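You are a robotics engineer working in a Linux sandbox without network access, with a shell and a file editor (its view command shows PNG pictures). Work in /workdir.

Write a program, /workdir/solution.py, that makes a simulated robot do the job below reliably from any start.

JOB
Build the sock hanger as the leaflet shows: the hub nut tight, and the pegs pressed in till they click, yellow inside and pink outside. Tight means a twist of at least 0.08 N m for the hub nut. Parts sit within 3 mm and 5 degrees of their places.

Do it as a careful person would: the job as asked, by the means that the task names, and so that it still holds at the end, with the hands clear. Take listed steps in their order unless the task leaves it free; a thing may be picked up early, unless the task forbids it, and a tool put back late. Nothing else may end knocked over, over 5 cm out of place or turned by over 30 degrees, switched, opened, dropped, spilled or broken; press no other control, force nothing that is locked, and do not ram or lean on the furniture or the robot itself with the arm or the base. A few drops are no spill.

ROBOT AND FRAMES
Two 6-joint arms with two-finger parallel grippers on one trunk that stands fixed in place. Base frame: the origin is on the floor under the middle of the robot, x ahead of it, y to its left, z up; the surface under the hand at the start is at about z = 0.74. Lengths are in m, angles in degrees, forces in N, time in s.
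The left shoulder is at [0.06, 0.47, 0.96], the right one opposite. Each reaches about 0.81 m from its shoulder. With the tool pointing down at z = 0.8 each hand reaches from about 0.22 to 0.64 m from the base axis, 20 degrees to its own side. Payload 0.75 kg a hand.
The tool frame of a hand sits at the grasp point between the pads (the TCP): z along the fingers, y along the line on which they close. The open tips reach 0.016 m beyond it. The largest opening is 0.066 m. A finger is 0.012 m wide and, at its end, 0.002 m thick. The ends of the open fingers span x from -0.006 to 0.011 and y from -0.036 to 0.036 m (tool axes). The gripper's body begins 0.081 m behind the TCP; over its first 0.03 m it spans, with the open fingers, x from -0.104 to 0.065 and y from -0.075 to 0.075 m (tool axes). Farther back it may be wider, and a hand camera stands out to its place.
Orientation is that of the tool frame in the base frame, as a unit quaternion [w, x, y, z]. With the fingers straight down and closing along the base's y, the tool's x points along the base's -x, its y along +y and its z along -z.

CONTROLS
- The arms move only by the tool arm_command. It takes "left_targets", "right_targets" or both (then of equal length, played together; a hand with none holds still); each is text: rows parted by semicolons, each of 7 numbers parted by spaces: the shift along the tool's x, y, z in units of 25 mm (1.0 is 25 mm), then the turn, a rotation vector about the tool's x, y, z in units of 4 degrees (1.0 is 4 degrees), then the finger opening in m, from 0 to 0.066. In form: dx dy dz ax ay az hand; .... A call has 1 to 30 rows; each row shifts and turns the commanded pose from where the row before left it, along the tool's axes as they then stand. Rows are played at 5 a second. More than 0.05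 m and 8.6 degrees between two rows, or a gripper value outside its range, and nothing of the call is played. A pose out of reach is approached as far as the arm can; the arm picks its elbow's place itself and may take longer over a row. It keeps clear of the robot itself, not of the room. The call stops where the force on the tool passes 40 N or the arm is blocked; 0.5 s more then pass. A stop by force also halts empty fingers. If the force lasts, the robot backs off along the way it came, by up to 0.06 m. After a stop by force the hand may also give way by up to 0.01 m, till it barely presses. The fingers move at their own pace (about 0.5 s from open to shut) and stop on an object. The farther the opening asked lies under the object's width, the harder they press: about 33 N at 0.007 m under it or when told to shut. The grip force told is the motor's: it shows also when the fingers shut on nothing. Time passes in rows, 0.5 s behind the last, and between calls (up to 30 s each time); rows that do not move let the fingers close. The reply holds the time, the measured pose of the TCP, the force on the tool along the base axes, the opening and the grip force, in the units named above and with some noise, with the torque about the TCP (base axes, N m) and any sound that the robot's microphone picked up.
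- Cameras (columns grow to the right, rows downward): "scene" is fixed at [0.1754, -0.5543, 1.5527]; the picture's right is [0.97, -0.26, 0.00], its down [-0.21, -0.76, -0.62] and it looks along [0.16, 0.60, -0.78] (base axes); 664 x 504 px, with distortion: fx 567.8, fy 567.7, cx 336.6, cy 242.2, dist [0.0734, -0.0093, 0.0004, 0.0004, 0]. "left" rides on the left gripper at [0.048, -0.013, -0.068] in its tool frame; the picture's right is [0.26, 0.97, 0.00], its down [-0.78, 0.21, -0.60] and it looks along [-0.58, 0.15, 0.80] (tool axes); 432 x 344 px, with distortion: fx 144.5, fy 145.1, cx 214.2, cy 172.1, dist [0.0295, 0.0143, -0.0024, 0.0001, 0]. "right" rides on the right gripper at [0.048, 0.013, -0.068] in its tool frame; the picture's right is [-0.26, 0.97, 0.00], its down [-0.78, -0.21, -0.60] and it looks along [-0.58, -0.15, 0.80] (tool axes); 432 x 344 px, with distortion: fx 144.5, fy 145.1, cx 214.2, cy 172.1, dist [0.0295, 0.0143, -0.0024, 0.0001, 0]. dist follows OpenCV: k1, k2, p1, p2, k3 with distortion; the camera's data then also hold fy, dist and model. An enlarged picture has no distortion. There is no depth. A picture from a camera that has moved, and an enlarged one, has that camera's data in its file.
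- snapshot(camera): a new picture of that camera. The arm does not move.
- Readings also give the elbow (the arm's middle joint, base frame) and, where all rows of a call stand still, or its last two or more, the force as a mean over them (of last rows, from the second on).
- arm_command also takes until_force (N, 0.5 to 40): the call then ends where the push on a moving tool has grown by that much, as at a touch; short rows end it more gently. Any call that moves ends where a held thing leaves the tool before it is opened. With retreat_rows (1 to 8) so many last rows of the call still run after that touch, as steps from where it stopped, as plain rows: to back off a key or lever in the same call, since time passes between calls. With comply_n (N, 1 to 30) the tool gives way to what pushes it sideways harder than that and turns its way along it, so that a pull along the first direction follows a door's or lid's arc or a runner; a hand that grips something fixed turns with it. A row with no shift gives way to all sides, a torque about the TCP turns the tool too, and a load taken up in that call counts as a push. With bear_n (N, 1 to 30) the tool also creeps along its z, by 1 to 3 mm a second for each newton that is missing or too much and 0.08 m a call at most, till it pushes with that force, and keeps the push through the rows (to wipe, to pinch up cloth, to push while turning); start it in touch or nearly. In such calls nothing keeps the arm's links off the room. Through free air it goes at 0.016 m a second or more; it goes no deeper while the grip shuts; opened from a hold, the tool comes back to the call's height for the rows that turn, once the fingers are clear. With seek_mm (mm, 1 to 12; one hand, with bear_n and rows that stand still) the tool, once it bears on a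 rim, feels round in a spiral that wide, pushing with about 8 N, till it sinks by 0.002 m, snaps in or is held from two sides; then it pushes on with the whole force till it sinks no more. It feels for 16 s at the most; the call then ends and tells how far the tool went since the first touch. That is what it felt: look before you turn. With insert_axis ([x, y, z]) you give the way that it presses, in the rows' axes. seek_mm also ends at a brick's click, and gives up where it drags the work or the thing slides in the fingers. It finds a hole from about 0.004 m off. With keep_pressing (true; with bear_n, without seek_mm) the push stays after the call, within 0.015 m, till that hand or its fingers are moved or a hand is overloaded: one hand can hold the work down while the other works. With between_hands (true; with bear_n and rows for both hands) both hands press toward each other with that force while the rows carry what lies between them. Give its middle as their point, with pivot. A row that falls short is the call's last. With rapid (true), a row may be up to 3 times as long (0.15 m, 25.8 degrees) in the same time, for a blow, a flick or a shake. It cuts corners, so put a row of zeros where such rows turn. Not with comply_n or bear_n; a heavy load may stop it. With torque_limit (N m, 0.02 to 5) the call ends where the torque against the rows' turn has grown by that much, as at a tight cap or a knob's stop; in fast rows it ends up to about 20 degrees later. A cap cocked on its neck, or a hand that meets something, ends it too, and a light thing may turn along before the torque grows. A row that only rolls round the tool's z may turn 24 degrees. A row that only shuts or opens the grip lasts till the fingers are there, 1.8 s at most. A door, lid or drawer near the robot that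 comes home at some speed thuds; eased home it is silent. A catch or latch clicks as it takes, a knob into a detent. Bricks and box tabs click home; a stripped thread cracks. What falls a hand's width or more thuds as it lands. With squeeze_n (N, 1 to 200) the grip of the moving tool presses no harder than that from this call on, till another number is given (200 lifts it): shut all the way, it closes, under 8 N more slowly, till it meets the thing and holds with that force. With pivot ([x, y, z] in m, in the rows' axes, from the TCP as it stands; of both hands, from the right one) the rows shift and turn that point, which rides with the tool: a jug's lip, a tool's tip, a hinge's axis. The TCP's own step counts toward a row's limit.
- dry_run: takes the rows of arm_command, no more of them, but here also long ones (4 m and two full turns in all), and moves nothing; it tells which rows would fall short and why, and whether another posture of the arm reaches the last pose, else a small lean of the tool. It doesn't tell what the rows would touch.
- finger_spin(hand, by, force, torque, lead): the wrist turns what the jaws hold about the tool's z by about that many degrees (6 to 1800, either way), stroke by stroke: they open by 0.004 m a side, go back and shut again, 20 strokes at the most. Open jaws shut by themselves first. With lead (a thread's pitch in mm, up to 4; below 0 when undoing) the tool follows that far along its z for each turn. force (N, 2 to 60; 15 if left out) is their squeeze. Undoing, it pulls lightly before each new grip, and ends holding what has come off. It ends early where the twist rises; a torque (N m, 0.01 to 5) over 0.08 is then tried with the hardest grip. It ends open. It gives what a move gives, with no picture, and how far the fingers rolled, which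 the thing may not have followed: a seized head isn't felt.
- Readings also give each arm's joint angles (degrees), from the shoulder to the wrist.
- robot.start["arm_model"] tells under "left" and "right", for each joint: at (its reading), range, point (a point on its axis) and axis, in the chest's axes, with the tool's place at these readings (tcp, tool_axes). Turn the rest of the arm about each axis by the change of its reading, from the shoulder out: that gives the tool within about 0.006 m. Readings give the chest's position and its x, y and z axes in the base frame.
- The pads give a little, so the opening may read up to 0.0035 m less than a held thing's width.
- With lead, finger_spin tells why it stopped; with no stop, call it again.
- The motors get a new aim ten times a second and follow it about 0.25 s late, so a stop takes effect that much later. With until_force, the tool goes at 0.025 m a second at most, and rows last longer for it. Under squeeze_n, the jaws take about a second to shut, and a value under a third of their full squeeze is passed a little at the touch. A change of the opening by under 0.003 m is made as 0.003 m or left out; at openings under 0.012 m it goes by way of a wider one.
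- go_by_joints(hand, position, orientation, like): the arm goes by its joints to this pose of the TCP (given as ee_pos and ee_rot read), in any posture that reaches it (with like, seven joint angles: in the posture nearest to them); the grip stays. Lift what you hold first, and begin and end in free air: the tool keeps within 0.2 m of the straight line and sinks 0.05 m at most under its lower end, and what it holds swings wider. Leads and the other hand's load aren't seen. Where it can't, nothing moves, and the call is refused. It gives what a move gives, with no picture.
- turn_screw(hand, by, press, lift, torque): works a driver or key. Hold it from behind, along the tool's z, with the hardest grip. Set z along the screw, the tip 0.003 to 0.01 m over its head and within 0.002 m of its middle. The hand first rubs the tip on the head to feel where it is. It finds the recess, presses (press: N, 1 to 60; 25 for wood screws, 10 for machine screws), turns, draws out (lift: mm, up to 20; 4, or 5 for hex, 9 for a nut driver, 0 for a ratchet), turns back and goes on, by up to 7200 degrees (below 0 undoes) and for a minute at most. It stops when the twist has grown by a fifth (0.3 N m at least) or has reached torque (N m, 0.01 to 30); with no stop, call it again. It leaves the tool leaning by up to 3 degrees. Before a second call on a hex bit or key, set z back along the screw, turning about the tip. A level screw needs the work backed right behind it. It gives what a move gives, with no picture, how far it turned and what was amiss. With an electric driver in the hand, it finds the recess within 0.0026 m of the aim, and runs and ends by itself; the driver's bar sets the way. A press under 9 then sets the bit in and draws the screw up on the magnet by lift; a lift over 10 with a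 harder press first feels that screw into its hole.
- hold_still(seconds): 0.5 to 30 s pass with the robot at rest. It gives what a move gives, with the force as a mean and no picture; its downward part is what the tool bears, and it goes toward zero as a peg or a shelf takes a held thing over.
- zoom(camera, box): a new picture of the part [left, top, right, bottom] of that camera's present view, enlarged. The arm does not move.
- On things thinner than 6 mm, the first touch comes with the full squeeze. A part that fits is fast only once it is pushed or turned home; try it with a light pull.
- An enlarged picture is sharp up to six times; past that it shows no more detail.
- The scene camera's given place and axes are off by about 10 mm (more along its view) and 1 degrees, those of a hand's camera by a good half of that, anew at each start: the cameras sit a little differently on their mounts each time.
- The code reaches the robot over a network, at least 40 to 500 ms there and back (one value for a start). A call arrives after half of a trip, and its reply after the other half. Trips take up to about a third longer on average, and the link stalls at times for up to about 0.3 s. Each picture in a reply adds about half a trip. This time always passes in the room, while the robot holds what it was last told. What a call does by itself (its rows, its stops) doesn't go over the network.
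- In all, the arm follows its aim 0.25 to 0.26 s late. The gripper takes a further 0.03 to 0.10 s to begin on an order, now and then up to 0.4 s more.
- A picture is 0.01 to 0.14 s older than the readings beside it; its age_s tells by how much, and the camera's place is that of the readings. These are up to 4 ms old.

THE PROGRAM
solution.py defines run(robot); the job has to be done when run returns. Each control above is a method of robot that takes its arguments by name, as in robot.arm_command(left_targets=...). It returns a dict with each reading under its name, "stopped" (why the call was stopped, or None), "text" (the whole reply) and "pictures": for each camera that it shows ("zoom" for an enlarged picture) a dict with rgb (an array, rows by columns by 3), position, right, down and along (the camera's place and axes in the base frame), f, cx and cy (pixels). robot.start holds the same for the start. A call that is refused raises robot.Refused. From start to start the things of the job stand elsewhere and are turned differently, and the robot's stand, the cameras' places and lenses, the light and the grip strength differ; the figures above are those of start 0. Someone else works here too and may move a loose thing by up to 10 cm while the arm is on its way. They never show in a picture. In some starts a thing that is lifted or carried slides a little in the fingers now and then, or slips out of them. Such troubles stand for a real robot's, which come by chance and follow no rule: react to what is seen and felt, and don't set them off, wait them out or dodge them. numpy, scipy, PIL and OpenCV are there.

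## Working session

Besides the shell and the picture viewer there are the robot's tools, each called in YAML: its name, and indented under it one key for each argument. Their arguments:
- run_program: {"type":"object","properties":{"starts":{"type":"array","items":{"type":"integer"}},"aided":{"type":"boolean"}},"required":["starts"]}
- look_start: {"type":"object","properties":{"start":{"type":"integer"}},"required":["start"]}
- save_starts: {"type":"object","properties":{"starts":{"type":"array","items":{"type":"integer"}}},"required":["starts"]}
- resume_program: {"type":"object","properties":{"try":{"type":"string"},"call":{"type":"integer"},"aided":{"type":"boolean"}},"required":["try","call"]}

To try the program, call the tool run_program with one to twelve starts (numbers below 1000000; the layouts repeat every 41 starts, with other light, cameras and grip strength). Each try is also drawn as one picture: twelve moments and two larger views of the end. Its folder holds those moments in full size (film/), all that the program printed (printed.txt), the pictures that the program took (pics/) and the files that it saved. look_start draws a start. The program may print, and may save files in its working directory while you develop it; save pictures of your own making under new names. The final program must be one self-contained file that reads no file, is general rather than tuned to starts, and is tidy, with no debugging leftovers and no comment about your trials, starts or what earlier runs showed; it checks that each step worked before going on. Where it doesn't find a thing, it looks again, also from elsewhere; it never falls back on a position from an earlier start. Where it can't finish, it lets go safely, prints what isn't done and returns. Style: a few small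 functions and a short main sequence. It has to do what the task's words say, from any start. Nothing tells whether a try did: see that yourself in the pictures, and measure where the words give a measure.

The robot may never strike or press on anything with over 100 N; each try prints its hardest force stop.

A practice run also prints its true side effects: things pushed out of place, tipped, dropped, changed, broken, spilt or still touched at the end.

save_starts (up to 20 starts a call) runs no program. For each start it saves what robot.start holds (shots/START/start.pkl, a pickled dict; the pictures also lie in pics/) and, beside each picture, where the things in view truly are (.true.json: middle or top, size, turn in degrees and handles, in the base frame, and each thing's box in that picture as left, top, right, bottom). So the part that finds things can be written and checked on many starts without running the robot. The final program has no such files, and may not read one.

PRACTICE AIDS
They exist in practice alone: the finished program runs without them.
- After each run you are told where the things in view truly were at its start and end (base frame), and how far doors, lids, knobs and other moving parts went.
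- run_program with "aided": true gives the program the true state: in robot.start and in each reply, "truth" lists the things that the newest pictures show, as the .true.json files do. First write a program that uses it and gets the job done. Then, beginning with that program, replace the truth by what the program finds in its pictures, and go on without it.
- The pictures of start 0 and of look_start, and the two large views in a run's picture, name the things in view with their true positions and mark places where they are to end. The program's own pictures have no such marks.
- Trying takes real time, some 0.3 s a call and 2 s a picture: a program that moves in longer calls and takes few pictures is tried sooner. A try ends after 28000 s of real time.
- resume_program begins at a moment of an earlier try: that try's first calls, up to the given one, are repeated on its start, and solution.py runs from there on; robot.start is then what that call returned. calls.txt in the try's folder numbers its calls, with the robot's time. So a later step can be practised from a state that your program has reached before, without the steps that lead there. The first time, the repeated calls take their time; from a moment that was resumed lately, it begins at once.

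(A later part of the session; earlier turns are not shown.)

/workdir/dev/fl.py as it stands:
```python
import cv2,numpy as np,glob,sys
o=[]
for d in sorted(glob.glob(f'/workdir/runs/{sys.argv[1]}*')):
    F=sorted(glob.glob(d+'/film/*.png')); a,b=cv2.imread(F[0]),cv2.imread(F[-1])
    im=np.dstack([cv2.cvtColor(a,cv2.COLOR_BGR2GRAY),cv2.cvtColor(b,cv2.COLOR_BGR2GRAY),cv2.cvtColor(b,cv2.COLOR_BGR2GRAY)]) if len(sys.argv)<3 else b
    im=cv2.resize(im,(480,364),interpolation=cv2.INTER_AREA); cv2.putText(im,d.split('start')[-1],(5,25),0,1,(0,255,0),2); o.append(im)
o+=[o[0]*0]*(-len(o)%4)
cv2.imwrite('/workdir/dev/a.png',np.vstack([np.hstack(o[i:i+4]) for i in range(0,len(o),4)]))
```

run_program:
  starts: [29,17,25,3,4,7,8,12,14,15,20,22]
  aided: true

```text
start 29: the program ran to its end; ended at 3701 s after 2311 calls; force stops 0; side effects: none; picture: runs/046_start29/film.png
truly, at the start (base frame, m): hanger hub middle [0.647, -0.064, 0.755], turned 5.0 degrees; hanger arm middle [0.347, 0.331, 0.748], turned -123.0 degrees; hanger arm middle [0.611, 0.182, 0.748], turned -71.0 degrees; hanger arm middle [0.515, -0.015, 0.748], turned 12.0 degrees; hanger arm middle [0.711, 0.318, 0.748], turned -53.0 degrees; hanger arm middle [0.564, 0.345, 0.748], turned 81.0 degrees; hanger arm middle [0.437, 0.096, 0.748], turned -38.0 degrees; yellow hanger peg middle [0.438, -0.235, 0.783], turned 4.0 degrees; pink hanger peg middle [0.445, -0.327, 0.783], turned 4.0 degrees; yellow hanger peg middle [0.338, -0.242, 0.783], turned 4.0 degrees; pink hanger peg middle [0.345, -0.334, 0.783], turned 4.0 degrees; yellow hanger peg middle [0.342, -0.288, 0.783], turned 4.0 degrees; pink hanger peg middle [0.385, -0.193, 0.783], turned 4.0 degrees; yellow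 hanger peg middle [0.392, -0.285, 0.783], turned 4.0 degrees; pink hanger peg middle [0.395, -0.331, 0.783], turned 4.0 degrees; yellow hanger peg middle [0.335, -0.197, 0.783], turned 4.0 degrees
truly, at the end (base frame, m): hanger hub middle [0.454, 0.221, 0.755], turned -153.0 degrees; hanger arm middle [0.359, 0.226, 0.748], turned -153.0 degrees; hanger arm middle [0.436, 0.346, 0.748], turned 88.0 degrees; hanger arm middle [0.429, 0.18, 0.748], turned -92.0 degrees; hanger arm middle [0.502, 0.218, 0.748], turned -34.0 degrees; hanger arm middle [0.363, 0.308, 0.748], turned 147.0 degrees; hanger arm middle [0.506, 0.301, 0.748], turned 28.0 degrees; yellow hanger peg middle [0.506, 0.301, 0.783], turned 28.0 degrees; pink hanger peg middle [0.309, 0.201, 0.783], turned -155.0 degrees; yellow hanger peg middle [0.502, 0.218, 0.783], turned -34.0 degrees; pink hanger peg middle [0.438, 0.401, 0.783], turned 87.0 degrees; yellow hanger peg middle [0.358, 0.225, 0.783], turned -154.0 degrees; pink hanger peg middle [0.427, 0.125, 0.783], turned -92.0 degrees; yellow hanger peg middle [0.436, 0.346, 0.783], turned 88.0 degrees; pink hanger peg middle [0.317, 0.338, 0.783], turned 148.0 degrees; yellow hanger peg middle [0.363, 0.308, 0.783], turned 148.0 degrees
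fingers left [ 0.7  2.5  4.9 -0.1 -0.1  0.2] f2
fingers right [-0.6 -4.   1.4 -0.  -0.3 -0.5] f4
a part slipped out of the fingers; trying again
an arm was not lying on its feet; trying again
an arm was not lying on its feet; trying again
an arm was not lying on its feet; trying again
cpu 519 frames 700 pictures 421

start 17: the program ran to its end; ended at 2798 s after 1611 calls; force stops 0; side effects: none; picture: runs/046_start17/film.png
truly, at the start (base frame, m): hanger hub middle [0.345, -0.115, 0.755], turned 112.0 degrees; hanger arm middle [0.359, 0.368, 0.748], turned -129.0 degrees; hanger arm middle [0.486, 0.099, 0.748], turned -87.0 degrees; hanger arm middle [0.324, 0.099, 0.748], turned 170.0 degrees; hanger arm middle [0.659, 0.299, 0.748], turned -113.0 degrees; hanger arm middle [0.572, 0.262, 0.748], turned -88.0 degrees; hanger arm middle [0.455, 0.342, 0.748], turned 72.0 degrees; yellow hanger peg middle [0.432, -0.356, 0.783], turned -13.0 degrees; pink hanger peg middle [0.411, -0.445, 0.783], turned -13.0 degrees; yellow hanger peg middle [0.334, -0.333, 0.783], turned -13.0 degrees; pink hanger peg middle [0.314, -0.423, 0.783], turned -13.0 degrees; yellow hanger peg middle [0.324, -0.378, 0.783], turned -13.0 degrees; pink hanger peg middle [0.393, -0.3, 0.783], turned -13.0 degrees; yellow hanger peg middle [0.373, -0.389, 0.783], turned -13.0 degrees; pink hanger peg middle [0.362, -0.434, 0.783], turned -13.0 degrees; yellow hanger peg middle [0.344, -0.288, 0.783], turned -13.0 degrees
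truly, at the end (base frame, m): hanger hub middle [0.427, 0.177, 0.755], turned -138.0 degrees; hanger arm middle [0.474, 0.186, 0.748], turned -19.0 degrees; hanger arm middle [0.379, 0.294, 0.748], turned 101.0 degrees; hanger arm middle [0.458, 0.267, 0.748], turned 40.0 degrees; hanger arm middle [0.412, 0.131, 0.748], turned -78.0 degrees; hanger arm middle [0.333, 0.158, 0.748], turned -139.0 degrees; hanger arm middle [0.317, 0.239, 0.748], turned 161.0 degrees; yellow hanger peg middle [0.474, 0.186, 0.783], turned -19.0 degrees; pink hanger peg middle [0.368, 0.348, 0.783], turned 101.0 degrees; yellow hanger peg middle [0.458, 0.267, 0.783], turned 39.0 degrees; pink hanger peg middle [0.526, 0.168, 0.783], turned -18.0 degrees; yellow hanger peg middle [0.412, 0.131, 0.783], turned -79.0 degrees; pink hanger peg middle [0.291, 0.123, 0.783], turned -142.0 degrees; yellow hanger peg middle [0.317, 0.239, 0.783], turned 161.0 degrees; pink hanger peg middle [0.265, 0.257, 0.783], turned 160.0 degrees; yellow hanger peg middle [0.379, 0.294, 0.783], turned 102.0 degrees
fingers left [ 2.7 -2.2 -2.5  0.1 -0.4  0.1] f2
fingers right [-3.4  1.9  1.7  0.4 -0.3  0.4] f4
cpu 373 frames 500 pictures 320

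start 25: the program ran to its end; ended at 2988 s after 1946 calls; force stops 0; side effects: none; picture: runs/046_start25/film.png
truly, at the start (base frame, m): hanger hub middle [0.607, 0.241, 0.755], turned -17.0 degrees; hanger arm middle [0.334, 0.437, 0.748], turned -87.0 degrees; hanger arm middle [0.45, 0.542, 0.748], turned -48.0 degrees; hanger arm middle [0.668, 0.445, 0.748], turned 71.0 degrees; hanger arm middle [0.5, 0.252, 0.748], turned -98.0 degrees; hanger arm middle [0.412, 0.335, 0.748], turned -79.0 degrees; hanger arm middle [0.576, 0.424, 0.748], turned 110.0 degrees; yellow hanger peg middle [0.525, -0.146, 0.783], turned 18.0 degrees; pink hanger peg middle [0.553, -0.234, 0.783], turned 18.0 degrees; yellow hanger peg middle [0.429, -0.177, 0.783], turned 18.0 degrees; pink hanger peg middle [0.457, -0.265, 0.783], turned 18.0 degrees; yellow hanger peg middle [0.443, -0.221, 0.783], turned 18.0 degrees; pink hanger peg middle [0.463, -0.118, 0.783], turned 18.0 degrees; yellow hanger peg middle [0.491, -0.205, 0.783], turned 18.0 degrees; pink hanger peg middle [0.505, -0.249, 0.783], turned 18.0 degrees; yellow hanger peg middle [0.415, -0.133, 0.783], turned 18.0 degrees
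truly, at the end (base frame, m): hanger hub middle [0.439, 0.45, 0.755], turned 115.0 degrees; hanger arm middle [0.53, 0.538, 0.748], turned 54.0 degrees; hanger arm middle [0.435, 0.401, 0.748], turned -123.0 degrees; hanger arm middle [0.399, 0.478, 0.748], turned 174.0 degrees; hanger arm middle [0.517, 0.395, 0.748], turned -65.0 degrees; hanger arm middle [0.565, 0.464, 0.748], turned -3.0 degrees; hanger arm middle [0.447, 0.545, 0.748], turned 115.0 degrees; yellow hanger peg middle [0.435, 0.402, 0.783], turned 56.0 degrees; pink hanger peg middle [0.561, 0.582, 0.783], turned 55.0 degrees; yellow hanger peg middle [0.529, 0.538, 0.783], turned 54.0 degrees; pink hanger peg middle [0.405, 0.356, 0.783], turned -124.0 degrees; yellow hanger peg middle [0.447, 0.545, 0.783], turned 115.0 degrees; pink hanger peg middle [0.424, 0.595, 0.783], turned 115.0 degrees; yellow hanger peg middle [0.517, 0.395, 0.783], turned -66.0 degrees; pink hanger peg middle [0.54, 0.345, 0.783], turned -66.0 degrees; yellow hanger peg middle [0.399, 0.478, 0.783], turned 174.0 degrees
fingers left [ 6.1  2.3  4.6  0.1 -0.5  0.3] f2
fingers right [-2.1  2.7 -3.3  0.1  0.3 -0.2] f4
the arm is not where it was; trying again
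cpu 502 frames 573 pictures 371

start 3: the program ran to its end; ended at 2490 s after 1741 calls; force stops 0; side effects: none; picture: runs/046_start3/film.png
truly, at the start (base frame, m): hanger hub middle [0.442, 0.088, 0.755], turned -95.0 degrees; hanger arm middle [0.255, 0.071, 0.748], turned 141.0 degrees; hanger arm middle [0.57, 0.387, 0.748], turned -19.0 degrees; hanger arm middle [0.42, 0.401, 0.748], turned -74.0 degrees; hanger arm middle [0.307, 0.311, 0.748], turned -38.0 degrees; hanger arm middle [0.268, 0.471, 0.748], turned 75.0 degrees; hanger arm middle [0.445, 0.247, 0.748], turned -31.0 degrees; yellow hanger peg middle [0.356, -0.238, 0.783], turned -29.0 degrees; pink hanger peg middle [0.311, -0.318, 0.783], turned -29.0 degrees; yellow hanger peg middle [0.268, -0.189, 0.783], turned -29.0 degrees; pink hanger peg middle [0.223, -0.269, 0.783], turned -29.0 degrees; yellow hanger peg middle [0.246, -0.229, 0.783], turned -29.0 degrees; pink hanger peg middle [0.334, -0.173, 0.783], turned -29.0 degrees; yellow hanger peg middle [0.29, -0.254, 0.783], turned -29.0 degrees; pink hanger peg middle [0.267, -0.294, 0.783], turned -29.0 degrees; yellow hanger peg middle [0.291, -0.149, 0.783], turned -29.0 degrees
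truly, at the end (base frame, m): hanger hub middle [0.349, 0.223, 0.755], turned 64.0 degrees; hanger arm middle [0.43, 0.275, 0.748], turned 63.0 degrees; hanger arm middle [0.438, 0.132, 0.748], turned -56.0 degrees; hanger arm middle [0.475, 0.207, 0.748], turned 3.0 degrees; hanger arm middle [0.309, 0.195, 0.748], turned -176.0 degrees; hanger arm middle [0.355, 0.127, 0.748], turned -116.0 degrees; hanger arm middle [0.346, 0.271, 0.748], turned 124.0 degrees; yellow hanger peg middle [0.346, 0.27, 0.783], turned 124.0 degrees; pink hanger peg middle [0.53, 0.211, 0.783], turned 3.0 degrees; yellow hanger peg middle [0.355, 0.127, 0.784], turned -117.0 degrees; pink hanger peg middle [0.315, 0.316, 0.783], turned 124.0 degrees; yellow hanger peg middle [0.309, 0.196, 0.783], turned -178.0 degrees; pink hanger peg middle [0.455, 0.324, 0.783], turned 63.0 degrees; yellow hanger peg middle [0.475, 0.207, 0.783], turned 5.0 degrees; pink hanger peg middle [0.331, 0.078, 0.783], turned -116.0 degrees; yellow hanger peg middle [0.43, 0.275, 0.783], turned 63.0 degrees
fingers left [ 1.9 -7.   1.1 -0.  -0.7  0.4] f2
fingers right [-2.2 -2.5  8.2 -0.3 -0.1 -0.7] f4
the arm is not where it was; trying again
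cpu 452 frames 508 pictures 350

start 4: the program ran to its end; ended at 2493 s after 1726 calls; force stops 0; side effects: none; picture: runs/046_start4/film.png
truly, at the start (base frame, m): hanger hub middle [0.341, -0.03, 0.755], turned -156.0 degrees; hanger arm middle [0.407, 0.246, 0.748], turned -26.0 degrees; hanger arm middle [0.31, 0.243, 0.748], turned -99.0 degrees; hanger arm middle [0.328, 0.15, 0.748], turned -3.0 degrees; hanger arm middle [0.5, 0.081, 0.748], turned 140.0 degrees; hanger arm middle [0.397, 0.405, 0.748], turned -61.0 degrees; hanger arm middle [0.612, 0.429, 0.748], turned 86.0 degrees; yellow hanger peg middle [0.415, -0.219, 0.783], turned 26.0 degrees; pink hanger peg middle [0.456, -0.301, 0.783], turned 26.0 degrees; yellow hanger peg middle [0.325, -0.263, 0.783], turned 26.0 degrees; pink hanger peg middle [0.366, -0.346, 0.783], turned 26.0 degrees; yellow hanger peg middle [0.346, -0.304, 0.783], turned 26.0 degrees; pink hanger peg middle [0.35, -0.2, 0.783], turned 26.0 degrees; yellow hanger peg middle [0.391, -0.282, 0.783], turned 26.0 degrees; pink hanger peg middle [0.411, -0.323, 0.783], turned 26.0 degrees; yellow hanger peg middle [0.305, -0.222, 0.783], turned 26.0 degrees
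truly, at the end (base frame, m): hanger hub middle [0.524, 0.349, 0.755], turned -150.0 degrees; hanger arm middle [0.499, 0.474, 0.748], turned 91.0 degrees; hanger arm middle [0.429, 0.348, 0.748], turned -150.0 degrees; hanger arm middle [0.428, 0.431, 0.748], turned 150.0 degrees; hanger arm middle [0.393, 0.086, 0.748], turned 89.0 degrees; hanger arm middle [0.501, 0.308, 0.748], turned -89.0 degrees; hanger arm middle [0.571, 0.434, 0.748], turned 32.0 degrees; yellow hanger peg middle [0.415, -0.219, 0.783], turned 26.0 degrees; pink hanger peg middle [0.456, -0.301, 0.783], turned 26.0 degrees; yellow hanger peg middle [0.325, -0.263, 0.783], turned 26.0 degrees; pink hanger peg middle [0.366, -0.346, 0.783], turned 26.0 degrees; yellow hanger peg middle [0.346, -0.304, 0.783], turned 26.0 degrees; pink hanger peg middle [0.35, -0.2, 0.783], turned 26.0 degrees; yellow hanger peg middle [0.391, -0.282, 0.783], turned 26.0 degrees; pink hanger peg middle [0.411, -0.323, 0.783], turned 26.0 degrees; yellow hanger peg middle [0.305, -0.222, 0.783], turned 26.0 degrees
fingers left [ 2.9  2.7 -5.3 -0.2 -0.2 -0.3] f2
fingers right [ 0.8  0.3 -0.8  0.1 -0.7 -0.2] f4
the arm does not get within reach; trying again
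the arm does not get within reach; trying again
the arm does not get within reach; trying again
the arm does not get within reach; trying again
the arm does not get within reach; trying again
the arm does not get within reach; trying again
the arm does not get within reach; trying again
Not finished: the arm does not get within reach.
cpu 188 frames 729 pictures 320

start 7: the program ran to its end; ended at 2749 s after 1880 calls; force stops 0; side effects: none; picture: runs/046_start7/film.png
truly, at the start (base frame, m): hanger hub middle [0.349, 0.025, 0.755], turned -60.0 degrees; hanger arm middle [0.347, 0.213, 0.748], turned 134.0 degrees; hanger arm middle [0.254, 0.353, 0.748], turned -77.0 degrees; hanger arm middle [0.318, 0.463, 0.748], turned 76.0 degrees; hanger arm middle [0.484, 0.385, 0.748], turned 92.0 degrees; hanger arm middle [0.43, 0.45, 0.748], turned -74.0 degrees; hanger arm middle [0.563, 0.318, 0.748], turned -108.0 degrees; yellow hanger peg middle [0.499, -0.232, 0.783], turned -22.0 degrees; pink hanger peg middle [0.465, -0.317, 0.783], turned -22.0 degrees; yellow hanger peg middle [0.406, -0.195, 0.783], turned -22.0 degrees; pink hanger peg middle [0.372, -0.28, 0.783], turned -22.0 degrees; yellow hanger peg middle [0.389, -0.237, 0.783], turned -22.0 degrees; pink hanger peg middle [0.469, -0.171, 0.783], turned -22.0 degrees; yellow hanger peg middle [0.435, -0.256, 0.783], turned -22.0 degrees; pink hanger peg middle [0.418, -0.299, 0.783], turned -22.0 degrees; yellow hanger peg middle [0.423, -0.152, 0.783], turned -22.0 degrees
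truly, at the end (base frame, m): hanger hub middle [0.44, 0.429, 0.755], turned 51.0 degrees; hanger arm middle [0.447, 0.477, 0.748], turned 111.0 degrees; hanger arm middle [0.528, 0.465, 0.748], turned 52.0 degrees; hanger arm middle [0.507, 0.322, 0.748], turned -69.0 degrees; hanger arm middle [0.425, 0.335, 0.748], turned -129.0 degrees; hanger arm middle [0.395, 0.412, 0.748], turned 171.0 degrees; hanger arm middle [0.559, 0.388, 0.748], turned -8.0 degrees; yellow hanger peg middle [0.447, 0.477, 0.783], turned 109.0 degrees; pink hanger peg middle [0.613, 0.381, 0.783], turned -7.0 degrees; yellow hanger peg middle [0.559, 0.388, 0.783], turned -8.0 degrees; pink hanger peg middle [0.39, 0.293, 0.783], turned -129.0 degrees; yellow hanger peg middle [0.507, 0.322, 0.783], turned -70.0 degrees; pink hanger peg middle [0.341, 0.42, 0.783], turned 173.0 degrees; yellow hanger peg middle [0.425, 0.335, 0.783], turned -130.0 degrees; pink hanger peg middle [0.428, 0.528, 0.783], turned 112.0 degrees; yellow hanger peg middle [0.528, 0.464, 0.783], turned 51.0 degrees
fingers left [ 1.1 -2.9  1.8  0.2 -0.6  0.4] f2
fingers right [ 0.2  7.9 -5.  -0.3 -0.2 -0.7] f4
the hanger is not where it was; trying again
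cpu 461 frames 556 pictures 355

start 8: the program ran to its end; ended at 2652 s after 1570 calls; force stops 0; side effects: none; picture: runs/046_start8/film.png
truly, at the start (base frame, m): hanger hub middle [0.451, -0.013, 0.755], turned 67.0 degrees; hanger arm middle [0.232, 0.121, 0.748], turned -106.0 degrees; hanger arm middle [0.366, 0.36, 0.748], turned 86.0 degrees; hanger arm middle [0.425, 0.221, 0.748], turned -10.0 degrees; hanger arm middle [0.429, 0.338, 0.748], turned -102.0 degrees; hanger arm middle [0.538, 0.281, 0.748], turned -113.0 degrees; hanger arm middle [0.428, 0.134, 0.748], turned 149.0 degrees; yellow hanger peg middle [0.414, -0.297, 0.783], turned 11.0 degrees; pink hanger peg middle [0.432, -0.388, 0.783], turned 11.0 degrees; yellow hanger peg middle [0.316, -0.317, 0.783], turned 11.0 degrees; pink hanger peg middle [0.334, -0.407, 0.783], turned 11.0 degrees; yellow hanger peg middle [0.325, -0.362, 0.783], turned 11.0 degrees; pink hanger peg middle [0.356, -0.262, 0.783], turned 11.0 degrees; yellow hanger peg middle [0.374, -0.352, 0.783], turned 11.0 degrees; pink hanger peg middle [0.383, -0.397, 0.783], turned 11.0 degrees; yellow hanger peg middle [0.307, -0.271, 0.783], turned 11.0 degrees
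truly, at the end (base frame, m): hanger hub middle [0.375, 0.154, 0.755], turned 163.0 degrees; hanger arm middle [0.407, 0.119, 0.748], turned -77.0 degrees; hanger arm middle [0.37, 0.28, 0.748], turned 103.0 degrees; hanger arm middle [0.449, 0.256, 0.748], turned 43.0 degrees; hanger arm middle [0.328, 0.143, 0.748], turned -137.0 degrees; hanger arm middle [0.309, 0.224, 0.748], turned 162.0 degrees; hanger arm middle [0.468, 0.176, 0.748], turned -16.0 degrees; yellow hanger peg middle [0.328, 0.143, 0.783], turned -137.0 degrees; pink hanger peg middle [0.521, 0.161, 0.783], turned -15.0 degrees; yellow hanger peg middle [0.37, 0.28, 0.783], turned 103.0 degrees; pink hanger peg middle [0.358, 0.334, 0.783], turned 102.0 degrees; yellow hanger peg middle [0.407, 0.119, 0.784], turned -80.0 degrees; pink hanger peg middle [0.419, 0.065, 0.783], turned -79.0 degrees; yellow hanger peg middle [0.468, 0.176, 0.783], turned -15.0 degrees; pink hanger peg middle [0.49, 0.293, 0.783], turned 42.0 degrees; yellow hanger peg middle [0.309, 0.224, 0.783], turned 163.0 degrees
fingers left [ -3.7  -5.3 -14.8  -0.3  -0.2   0.1] f2
fingers right [-2.6 -6.4  2.3  0.1  0.3  0.2] f4
cpu 336 frames 467 pictures 305

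start 12: the program ran to its end; ended at 2923 s after 1851 calls; force stops 0; side effects: none; picture: runs/046_start12/film.png
truly, at the start (base frame, m): hanger hub middle [0.452, -0.094, 0.755], turned -98.0 degrees; hanger arm middle [0.353, 0.181, 0.748], turned -98.0 degrees; hanger arm middle [0.229, 0.228, 0.748], turned -69.0 degrees; hanger arm middle [0.414, 0.298, 0.748], turned -87.0 degrees; hanger arm middle [0.506, 0.094, 0.748], turned 16.0 degrees; hanger arm middle [0.553, 0.285, 0.748], turned 120.0 degrees; hanger arm middle [0.469, 0.214, 0.748], turned 99.0 degrees; yellow hanger peg middle [0.335, -0.244, 0.783], turned 28.0 degrees; pink hanger peg middle [0.378, -0.325, 0.783], turned 28.0 degrees; yellow hanger peg middle [0.247, -0.291, 0.783], turned 28.0 degrees; pink hanger peg middle [0.29, -0.372, 0.783], turned 28.0 degrees; yellow hanger peg middle [0.268, -0.332, 0.783], turned 28.0 degrees; pink hanger peg middle [0.269, -0.227, 0.783], turned 28.0 degrees; yellow hanger peg middle [0.312, -0.308, 0.783], turned 28.0 degrees; pink hanger peg middle [0.334, -0.349, 0.783], turned 28.0 degrees; yellow hanger peg middle [0.225, -0.251, 0.783], turned 28.0 degrees
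truly, at the end (base frame, m): hanger hub middle [0.362, 0.24, 0.755], turned 43.0 degrees; hanger arm middle [0.377, 0.286, 0.748], turned 101.0 degrees; hanger arm middle [0.412, 0.124, 0.748], turned -78.0 degrees; hanger arm middle [0.474, 0.181, 0.748], turned -16.0 degrees; hanger arm middle [0.315, 0.231, 0.748], turned 162.0 degrees; hanger arm middle [0.333, 0.149, 0.748], turned -137.0 degrees; hanger arm middle [0.455, 0.262, 0.748], turned 43.0 degrees; yellow hanger peg middle [0.412, 0.124, 0.783], turned -79.0 degrees; pink hanger peg middle [0.423, 0.07, 0.783], turned -77.0 degrees; yellow hanger peg middle [0.455, 0.262, 0.783], turned -137.0 degrees; pink hanger peg middle [0.495, 0.299, 0.783], turned 41.0 degrees; yellow hanger peg middle [0.333, 0.149, 0.783], turned -137.0 degrees; pink hanger peg middle [0.293, 0.112, 0.783], turned -137.0 degrees; yellow hanger peg middle [0.315, 0.231, 0.783], turned 161.0 degrees; pink hanger peg middle [0.366, 0.34, 0.783], turned 102.0 degrees; yellow hanger peg middle [0.474, 0.181, 0.783], turned 163.0 degrees
fingers left [ 5.3 -3.   7.   0.1 -0.5  0.2] f2
fingers right [-5.6  1.8  0.6 -0.3  0.4 -0.8] f4
the arm is not where it was; trying again
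cpu 404 frames 521 pictures 345

start 14: the program ran to its end; ended at 2459 s after 1643 calls; force stops 0; side effects: none; picture: runs/046_start14/film.png
truly, at the start (base frame, m): hanger hub middle [0.437, -0.045, 0.755], turned 179.0 degrees; hanger arm middle [0.286, 0.308, 0.748], turned -102.0 degrees; hanger arm middle [0.347, 0.357, 0.748], turned -103.0 degrees; hanger arm middle [0.497, 0.137, 0.748], turned -112.0 degrees; hanger arm middle [0.447, 0.315, 0.748], turned -86.0 degrees; hanger arm middle [0.54, 0.325, 0.748], turned 118.0 degrees; hanger arm middle [0.313, 0.043, 0.748], turned 134.0 degrees; yellow hanger peg middle [0.353, -0.26, 0.783], turned -11.0 degrees; pink hanger peg middle [0.336, -0.351, 0.783], turned -11.0 degrees; yellow hanger peg middle [0.255, -0.242, 0.783], turned -11.0 degrees; pink hanger peg middle [0.237, -0.332, 0.783], turned -11.0 degrees; yellow hanger peg middle [0.246, -0.287, 0.783], turned -11.0 degrees; pink hanger peg middle [0.313, -0.206, 0.783], turned -11.0 degrees; yellow hanger peg middle [0.295, -0.296, 0.783], turned -11.0 degrees; pink hanger peg middle [0.287, -0.341, 0.783], turned -11.0 degrees; yellow hanger peg middle [0.263, -0.196, 0.783], turned -11.0 degrees
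truly, at the end (base frame, m): hanger hub middle [0.405, 0.256, 0.755], turned -16.0 degrees; hanger arm middle [0.313, 0.234, 0.748], turned 163.0 degrees; hanger arm middle [0.472, 0.187, 0.748], turned -16.0 degrees; hanger arm middle [0.332, 0.153, 0.748], turned -136.0 degrees; hanger arm middle [0.412, 0.13, 0.748], turned -77.0 degrees; hanger arm middle [0.453, 0.267, 0.748], turned 43.0 degrees; hanger arm middle [0.373, 0.291, 0.748], turned 104.0 degrees; yellow hanger peg middle [0.313, 0.234, 0.783], turned 162.0 degrees; pink hanger peg middle [0.493, 0.305, 0.783], turned 43.0 degrees; yellow hanger peg middle [0.412, 0.13, 0.783], turned -77.0 degrees; pink hanger peg middle [0.424, 0.077, 0.783], turned -76.0 degrees; yellow hanger peg middle [0.372, 0.291, 0.783], turned 103.0 degrees; pink hanger peg middle [0.524, 0.172, 0.783], turned -17.0 degrees; yellow hanger peg middle [0.332, 0.153, 0.783], turned -135.0 degrees; pink hanger peg middle [0.293, 0.115, 0.783], turned -134.0 degrees; yellow hanger peg middle [0.472, 0.187, 0.783], turned -15.0 degrees
fingers left [ 5.5 -7.2  7.9  0.   0.1  0.4] f2
fingers right [-0.4 -1.8  0.1 -0.2 -0.3 -0.4] f4
the arm is not where it was; trying again
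cpu 363 frames 478 pictures 325

start 15: the program ran to its end; ended at 3058 s after 1955 calls; force stops 0; side effects: none; picture: runs/046_start15/film.png
truly, at the start (base frame, m): hanger hub middle [0.557, 0.249, 0.755], turned -90.0 degrees; hanger arm middle [0.266, 0.372, 0.748], turned -79.0 degrees; hanger arm middle [0.319, 0.498, 0.748], turned -169.0 degrees; hanger arm middle [0.417, 0.14, 0.748], turned -36.0 degrees; hanger arm middle [0.324, 0.372, 0.748], turned -98.0 degrees; hanger arm middle [0.458, 0.465, 0.748], turned 132.0 degrees; hanger arm middle [0.527, 0.364, 0.748], turned -20.0 degrees; yellow hanger peg middle [0.442, -0.177, 0.783], turned 17.0 degrees; pink hanger peg middle [0.469, -0.265, 0.783], turned 17.0 degrees; yellow hanger peg middle [0.347, -0.206, 0.783], turned 17.0 degrees; pink hanger peg middle [0.374, -0.294, 0.783], turned 17.0 degrees; yellow hanger peg middle [0.36, -0.25, 0.783], turned 17.0 degrees; pink hanger peg middle [0.381, -0.148, 0.783], turned 17.0 degrees; yellow hanger peg middle [0.408, -0.235, 0.783], turned 17.0 degrees; pink hanger peg middle [0.422, -0.279, 0.783], turned 17.0 degrees; yellow hanger peg middle [0.333, -0.162, 0.783], turned 17.0 degrees
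truly, at the end (base frame, m): hanger hub middle [0.394, 0.156, 0.755], turned 179.0 degrees; hanger arm middle [0.354, 0.276, 0.748], turned 119.0 degrees; hanger arm middle [0.312, 0.206, 0.748], turned 179.0 degrees; hanger arm middle [0.352, 0.132, 0.748], turned -121.0 degrees; hanger arm middle [0.478, 0.204, 0.748], turned 0.0 degrees; hanger arm middle [0.437, 0.275, 0.748], turned 59.0 degrees; hanger arm middle [0.435, 0.131, 0.748], turned -61.0 degrees; yellow hanger peg middle [0.312, 0.206, 0.783], turned 177.0 degrees; pink hanger peg middle [0.257, 0.207, 0.783], turned 179.0 degrees; yellow hanger peg middle [0.354, 0.276, 0.783], turned 119.0 degrees; pink hanger peg middle [0.324, 0.085, 0.783], turned -122.0 degrees; yellow hanger peg middle [0.437, 0.275, 0.783], turned 59.0 degrees; pink hanger peg middle [0.328, 0.324, 0.783], turned 119.0 degrees; yellow hanger peg middle [0.478, 0.204, 0.783], turned -1.0 degrees; pink hanger peg middle [0.533, 0.204, 0.783], turned 1.0 degrees; yellow hanger peg middle [0.435, 0.131, 0.783], turned -61.0 degrees
fingers left [0.5 4.1 1.4 0.2 0.  0.1] f2
fingers right [ 2.2 -1.2  3.8  0.2 -0.3 -0.1] f4
cpu 488 frames 534 pictures 355

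start 20: the program ran to its end; ended at 2548 s after 1879 calls; force stops 0; side effects: none; picture: runs/046_start20/film.png
truly, at the start (base frame, m): hanger hub middle [0.323, 0.008, 0.755], turned -82.0 degrees; hanger arm middle [0.234, 0.406, 0.748], turned -120.0 degrees; hanger arm middle [0.573, 0.177, 0.748], turned -94.0 degrees; hanger arm middle [0.337, 0.46, 0.748], turned -107.0 degrees; hanger arm middle [0.505, 0.29, 0.748], turned -96.0 degrees; hanger arm middle [0.308, 0.141, 0.748], turned -159.0 degrees; hanger arm middle [0.5, 0.473, 0.748], turned 142.0 degrees; yellow hanger peg middle [0.402, -0.176, 0.783], turned 11.0 degrees; pink hanger peg middle [0.419, -0.267, 0.783], turned 11.0 degrees; yellow hanger peg middle [0.304, -0.195, 0.783], turned 11.0 degrees; pink hanger peg middle [0.321, -0.285, 0.783], turned 11.0 degrees; yellow hanger peg middle [0.313, -0.24, 0.783], turned 11.0 degrees; pink hanger peg middle [0.345, -0.14, 0.783], turned 11.0 degrees; yellow hanger peg middle [0.362, -0.231, 0.783], turned 11.0 degrees; pink hanger peg middle [0.37, -0.276, 0.783], turned 11.0 degrees; yellow hanger peg middle [0.296, -0.15, 0.783], turned 11.0 degrees
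truly, at the end (base frame, m): hanger hub middle [0.398, 0.168, 0.755], turned -172.0 degrees; hanger arm middle [0.443, 0.149, 0.748], turned -52.0 degrees; hanger arm middle [0.474, 0.226, 0.748], turned 7.0 degrees; hanger arm middle [0.361, 0.138, 0.748], turned -112.0 degrees; hanger arm middle [0.309, 0.204, 0.748], turned -173.0 degrees; hanger arm middle [0.341, 0.28, 0.748], turned 128.0 degrees; hanger arm middle [0.424, 0.291, 0.748], turned 67.0 degrees; yellow hanger peg middle [0.424, 0.291, 0.783], turned 68.0 degrees; pink hanger peg middle [0.255, 0.196, 0.783], turned -172.0 degrees; yellow hanger peg middle [0.474, 0.226, 0.783], turned 7.0 degrees; pink hanger peg middle [0.34, 0.087, 0.783], turned -113.0 degrees; yellow hanger peg middle [0.341, 0.28, 0.783], turned 128.0 degrees; pink hanger peg middle [0.445, 0.342, 0.783], turned 67.0 degrees; yellow hanger peg middle [0.31, 0.204, 0.783], turned -172.0 degrees; pink hanger peg middle [0.528, 0.233, 0.783], turned 7.0 degrees; yellow hanger peg middle [0.443, 0.15, 0.783], turned -54.0 degrees
fingers left [-1.9 -3.7 -1.5  0.1 -0.5  0.3] f2
fingers right [ 3.9 -4.9  1.4 -0.  -0.4 -0.1] f4
the arm is not where it was; trying again
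cpu 447 frames 540 pictures 348

start 22: the program ran to its end; ended at 2258 s after 1593 calls; force stops 0; side effects: none; picture: runs/046_start22/film.png
truly, at the start (base frame, m): hanger hub middle [0.47, 0.016, 0.755], turned -88.0 degrees; hanger arm middle [0.326, 0.364, 0.748], turned -110.0 degrees; hanger arm middle [0.356, 0.211, 0.748], turned -85.0 degrees; hanger arm middle [0.428, 0.37, 0.748], turned -89.0 degrees; hanger arm middle [0.435, 0.208, 0.748], turned -85.0 degrees; hanger arm middle [0.648, 0.448, 0.748], turned -88.0 degrees; hanger arm middle [0.569, 0.35, 0.748], turned -104.0 degrees; yellow hanger peg middle [0.515, -0.234, 0.783], turned 26.0 degrees; pink hanger peg middle [0.555, -0.317, 0.783], turned 26.0 degrees; yellow hanger peg middle [0.425, -0.277, 0.783], turned 26.0 degrees; pink hanger peg middle [0.465, -0.36, 0.783], turned 26.0 degrees; yellow hanger peg middle [0.445, -0.318, 0.783], turned 26.0 degrees; pink hanger peg middle [0.45, -0.214, 0.783], turned 26.0 degrees; yellow hanger peg middle [0.49, -0.297, 0.783], turned 26.0 degrees; pink hanger peg middle [0.51, -0.338, 0.783], turned 26.0 degrees; yellow hanger peg middle [0.405, -0.236, 0.783], turned 26.0 degrees
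truly, at the end (base frame, m): hanger hub middle [0.429, 0.28, 0.755], turned 150.0 degrees; hanger arm middle [0.525, 0.281, 0.748], turned -28.0 degrees; hanger arm middle [0.525, 0.362, 0.748], turned 29.0 degrees; hanger arm middle [0.453, 0.238, 0.748], turned -90.0 degrees; hanger arm middle [0.452, 0.404, 0.748], turned 90.0 degrees; hanger arm middle [0.381, 0.279, 0.748], turned -150.0 degrees; hanger arm middle [0.381, 0.363, 0.748], turned 150.0 degrees; yellow hanger peg middle [0.381, 0.363, 0.783], turned 150.0 degrees; pink hanger peg middle [0.453, 0.184, 0.783], turned -90.0 degrees; yellow hanger peg middle [0.525, 0.362, 0.783], turned 30.0 degrees; pink hanger peg middle [0.452, 0.459, 0.783], turned 90.0 degrees; yellow hanger peg middle [0.453, 0.404, 0.783], turned 91.0 degrees; pink hanger peg middle [0.573, 0.254, 0.783], turned -29.0 degrees; yellow hanger peg middle [0.525, 0.281, 0.783], turned -29.0 degrees; pink hanger peg middle [0.333, 0.39, 0.783], turned 152.0 degrees; yellow hanger peg middle [0.453, 0.238, 0.783], turned -89.0 degrees
fingers left [-7.8 -2.6 -3.9 -0.  -0.3  0.5] f2
fingers right [-2.8  4.7 -5.5  0.  -0.3 -0.1] f4
the arm is not where it was; trying again
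cpu 357 frames 493 pictures 318
```

```bash
cd /workdir; ls; wc -l src/*; python dev/chk.py 046; python dev/fl.py 046
```

```text
build.sh
dev
pics
runs
shots
solution.py
src
start0
  198 src/a_geometry.py
  170 src/b_vision.py
  248 src/c_hand.py
  223 src/d_things.py
  180 src/e_table.py
  208 src/f_handling.py
  367 src/g_job.py
   71 src/z_debug.py
 1665 total
046_start12 6 swing [-2. -1.  1. -1.  0.  0.] nut [] pegs 9
    yellow off [0.6 0.5 0.7 1.8 0.7] yaw [-2.  0.  0. -2.  0.] z 783.0 tilt 1.0
    pink off [2.1 0.2 1.1 3.1] yaw [ 0. -2.  0. -1.] z 783.0 tilt 1.0
046_start14 6 swing [-1.  0.  0. -1. -1.  0.] nut [] pegs 9
    yellow off [0.8 0.6 0.4 0.9 0.5] yaw [-2. -1. -1.  1.  1.] z 783.0 tilt 0.0
    pink off [1.7 2.  1.2 0.6] yaw [-1.  0. -1.  2.] z 783.0 tilt 2.0
046_start15 6 swing [0. 0. 0. 1. 0. 0.] nut [] pegs 9
    yellow off [0.9 0.6 0.4 1.7 0.2] yaw [-2.  0.  0.  0.  0.] z 783.0 tilt 1.0
    pink off [0.9 0.6 0.5 2.7] yaw [ 0. -1.  0.  2.] z 783.0 tilt 1.0
046_start17 6 swing [-1. -1. -2.  0. -1. -1.] nut [] pegs 9
    yellow off [1.  1.7 0.6 1.1 1.2] yaw [-1. -3. -1. -1.  0.] z 783.0 tilt 0.0
    pink off [1.6 2.  3.1 2.1] yaw [-1.  0. -4. -2.] z 783.0 tilt 1.0
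046_start20 6 swing [ 0. -1.  0. -1.  0. -1.] nut [] pegs 9
    yellow off [1.3 0.3 0.4 0.9 0.7] yaw [ 0. -1.  0.  0. -2.] z 783.0 tilt 0.0
    pink off [0.5 0.2 1.7 1.1] yaw [ 0. -1. -1. -1.] z 783.0 tilt 1.0
046_start22 6 swing [ 2. -1.  0.  0.  0.  0.] nut [] pegs 9
    yellow off [0.7 0.8 0.5 1.7 0.5] yaw [0. 0. 1. 1. 1.] z 783.0 tilt 0.0
    pink off [1.2 0.5 2.3 0.1] yaw [0. 0. 1. 2.] z 783.0 tilt 1.0
046_start25 6 swing [-1.  2. -1.  0.  2.  0.] nut [] pegs 9
    yellow off [1.1 0.2 0.6 0.6 0.9] yaw [ 1. -1.  0. -1. -1.] z 783.0 tilt 0.0
    pink off [1.  2.8 0.8 0.3] yaw [ 0.  1.  0. -1.] z 783.0 tilt 1.0
046_start29 6 swing [ 0.  1.  1. -1.  0.  1.] nut [] pegs 9
    yellow off [0.7 0.4 0.9 1.1 0.4] yaw [ 1. -1. -1.  1.  1.] z 783.0 tilt 1.0
    pink off [0.9 2.  1.5 0.3] yaw [-2.  0.  1.  1.] z 783.0 tilt 0.0
046_start3 6 swing [-1.  0. -1.  0.  0.  0.] nut [] pegs 9
    yellow off [0.6 0.6 0.3 0.4 2. ] yaw [ 0. -1. -2.  1. -1.] z 784.0 tilt 1.0
    pink off [0.4 0.2 3.  0.7] yaw [-1.  0. -1.  0.] z 783.0 tilt 1.0
046_start4 6 swing [ 1.  0.  0. -1.  1.  2.] nut [] pegs 9
    yellow off [466.5 529.5 563.4 532.5 497.3] yaw [-64. -64. -64. -64. -64.] z 783.0 tilt 0.0
    pink off [489.4 546.2 409.6 515.6] yaw [-64. -64. -64. -64.] z 783.0 tilt 0.0
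046_start7 6 swing [0. 1. 0. 0. 0. 1.] nut [] pegs 9
    yellow off [0.3 1.5 0.3 0.3 1.2] yaw [-2.  1. -1. -1.  0.] z 783.0 tilt 1.0
    pink off [3.2 0.8 1.1 0.5] yaw [2. 0. 2. 1.] z 783.0 tilt 1.0
046_start8 6 swing [ 0.  0.  0.  0. -1.  1.] nut [] pegs 9
    yellow off [0.5 0.3 0.7 1.1 0.5] yaw [ 0.  0. -3.  2.  0.] z 784.0 tilt 0.0
    pink off [2.2 0.8 0.5 0.8] yaw [ 2. -1. -2. -1.] z 783.0 tilt 1.0
```

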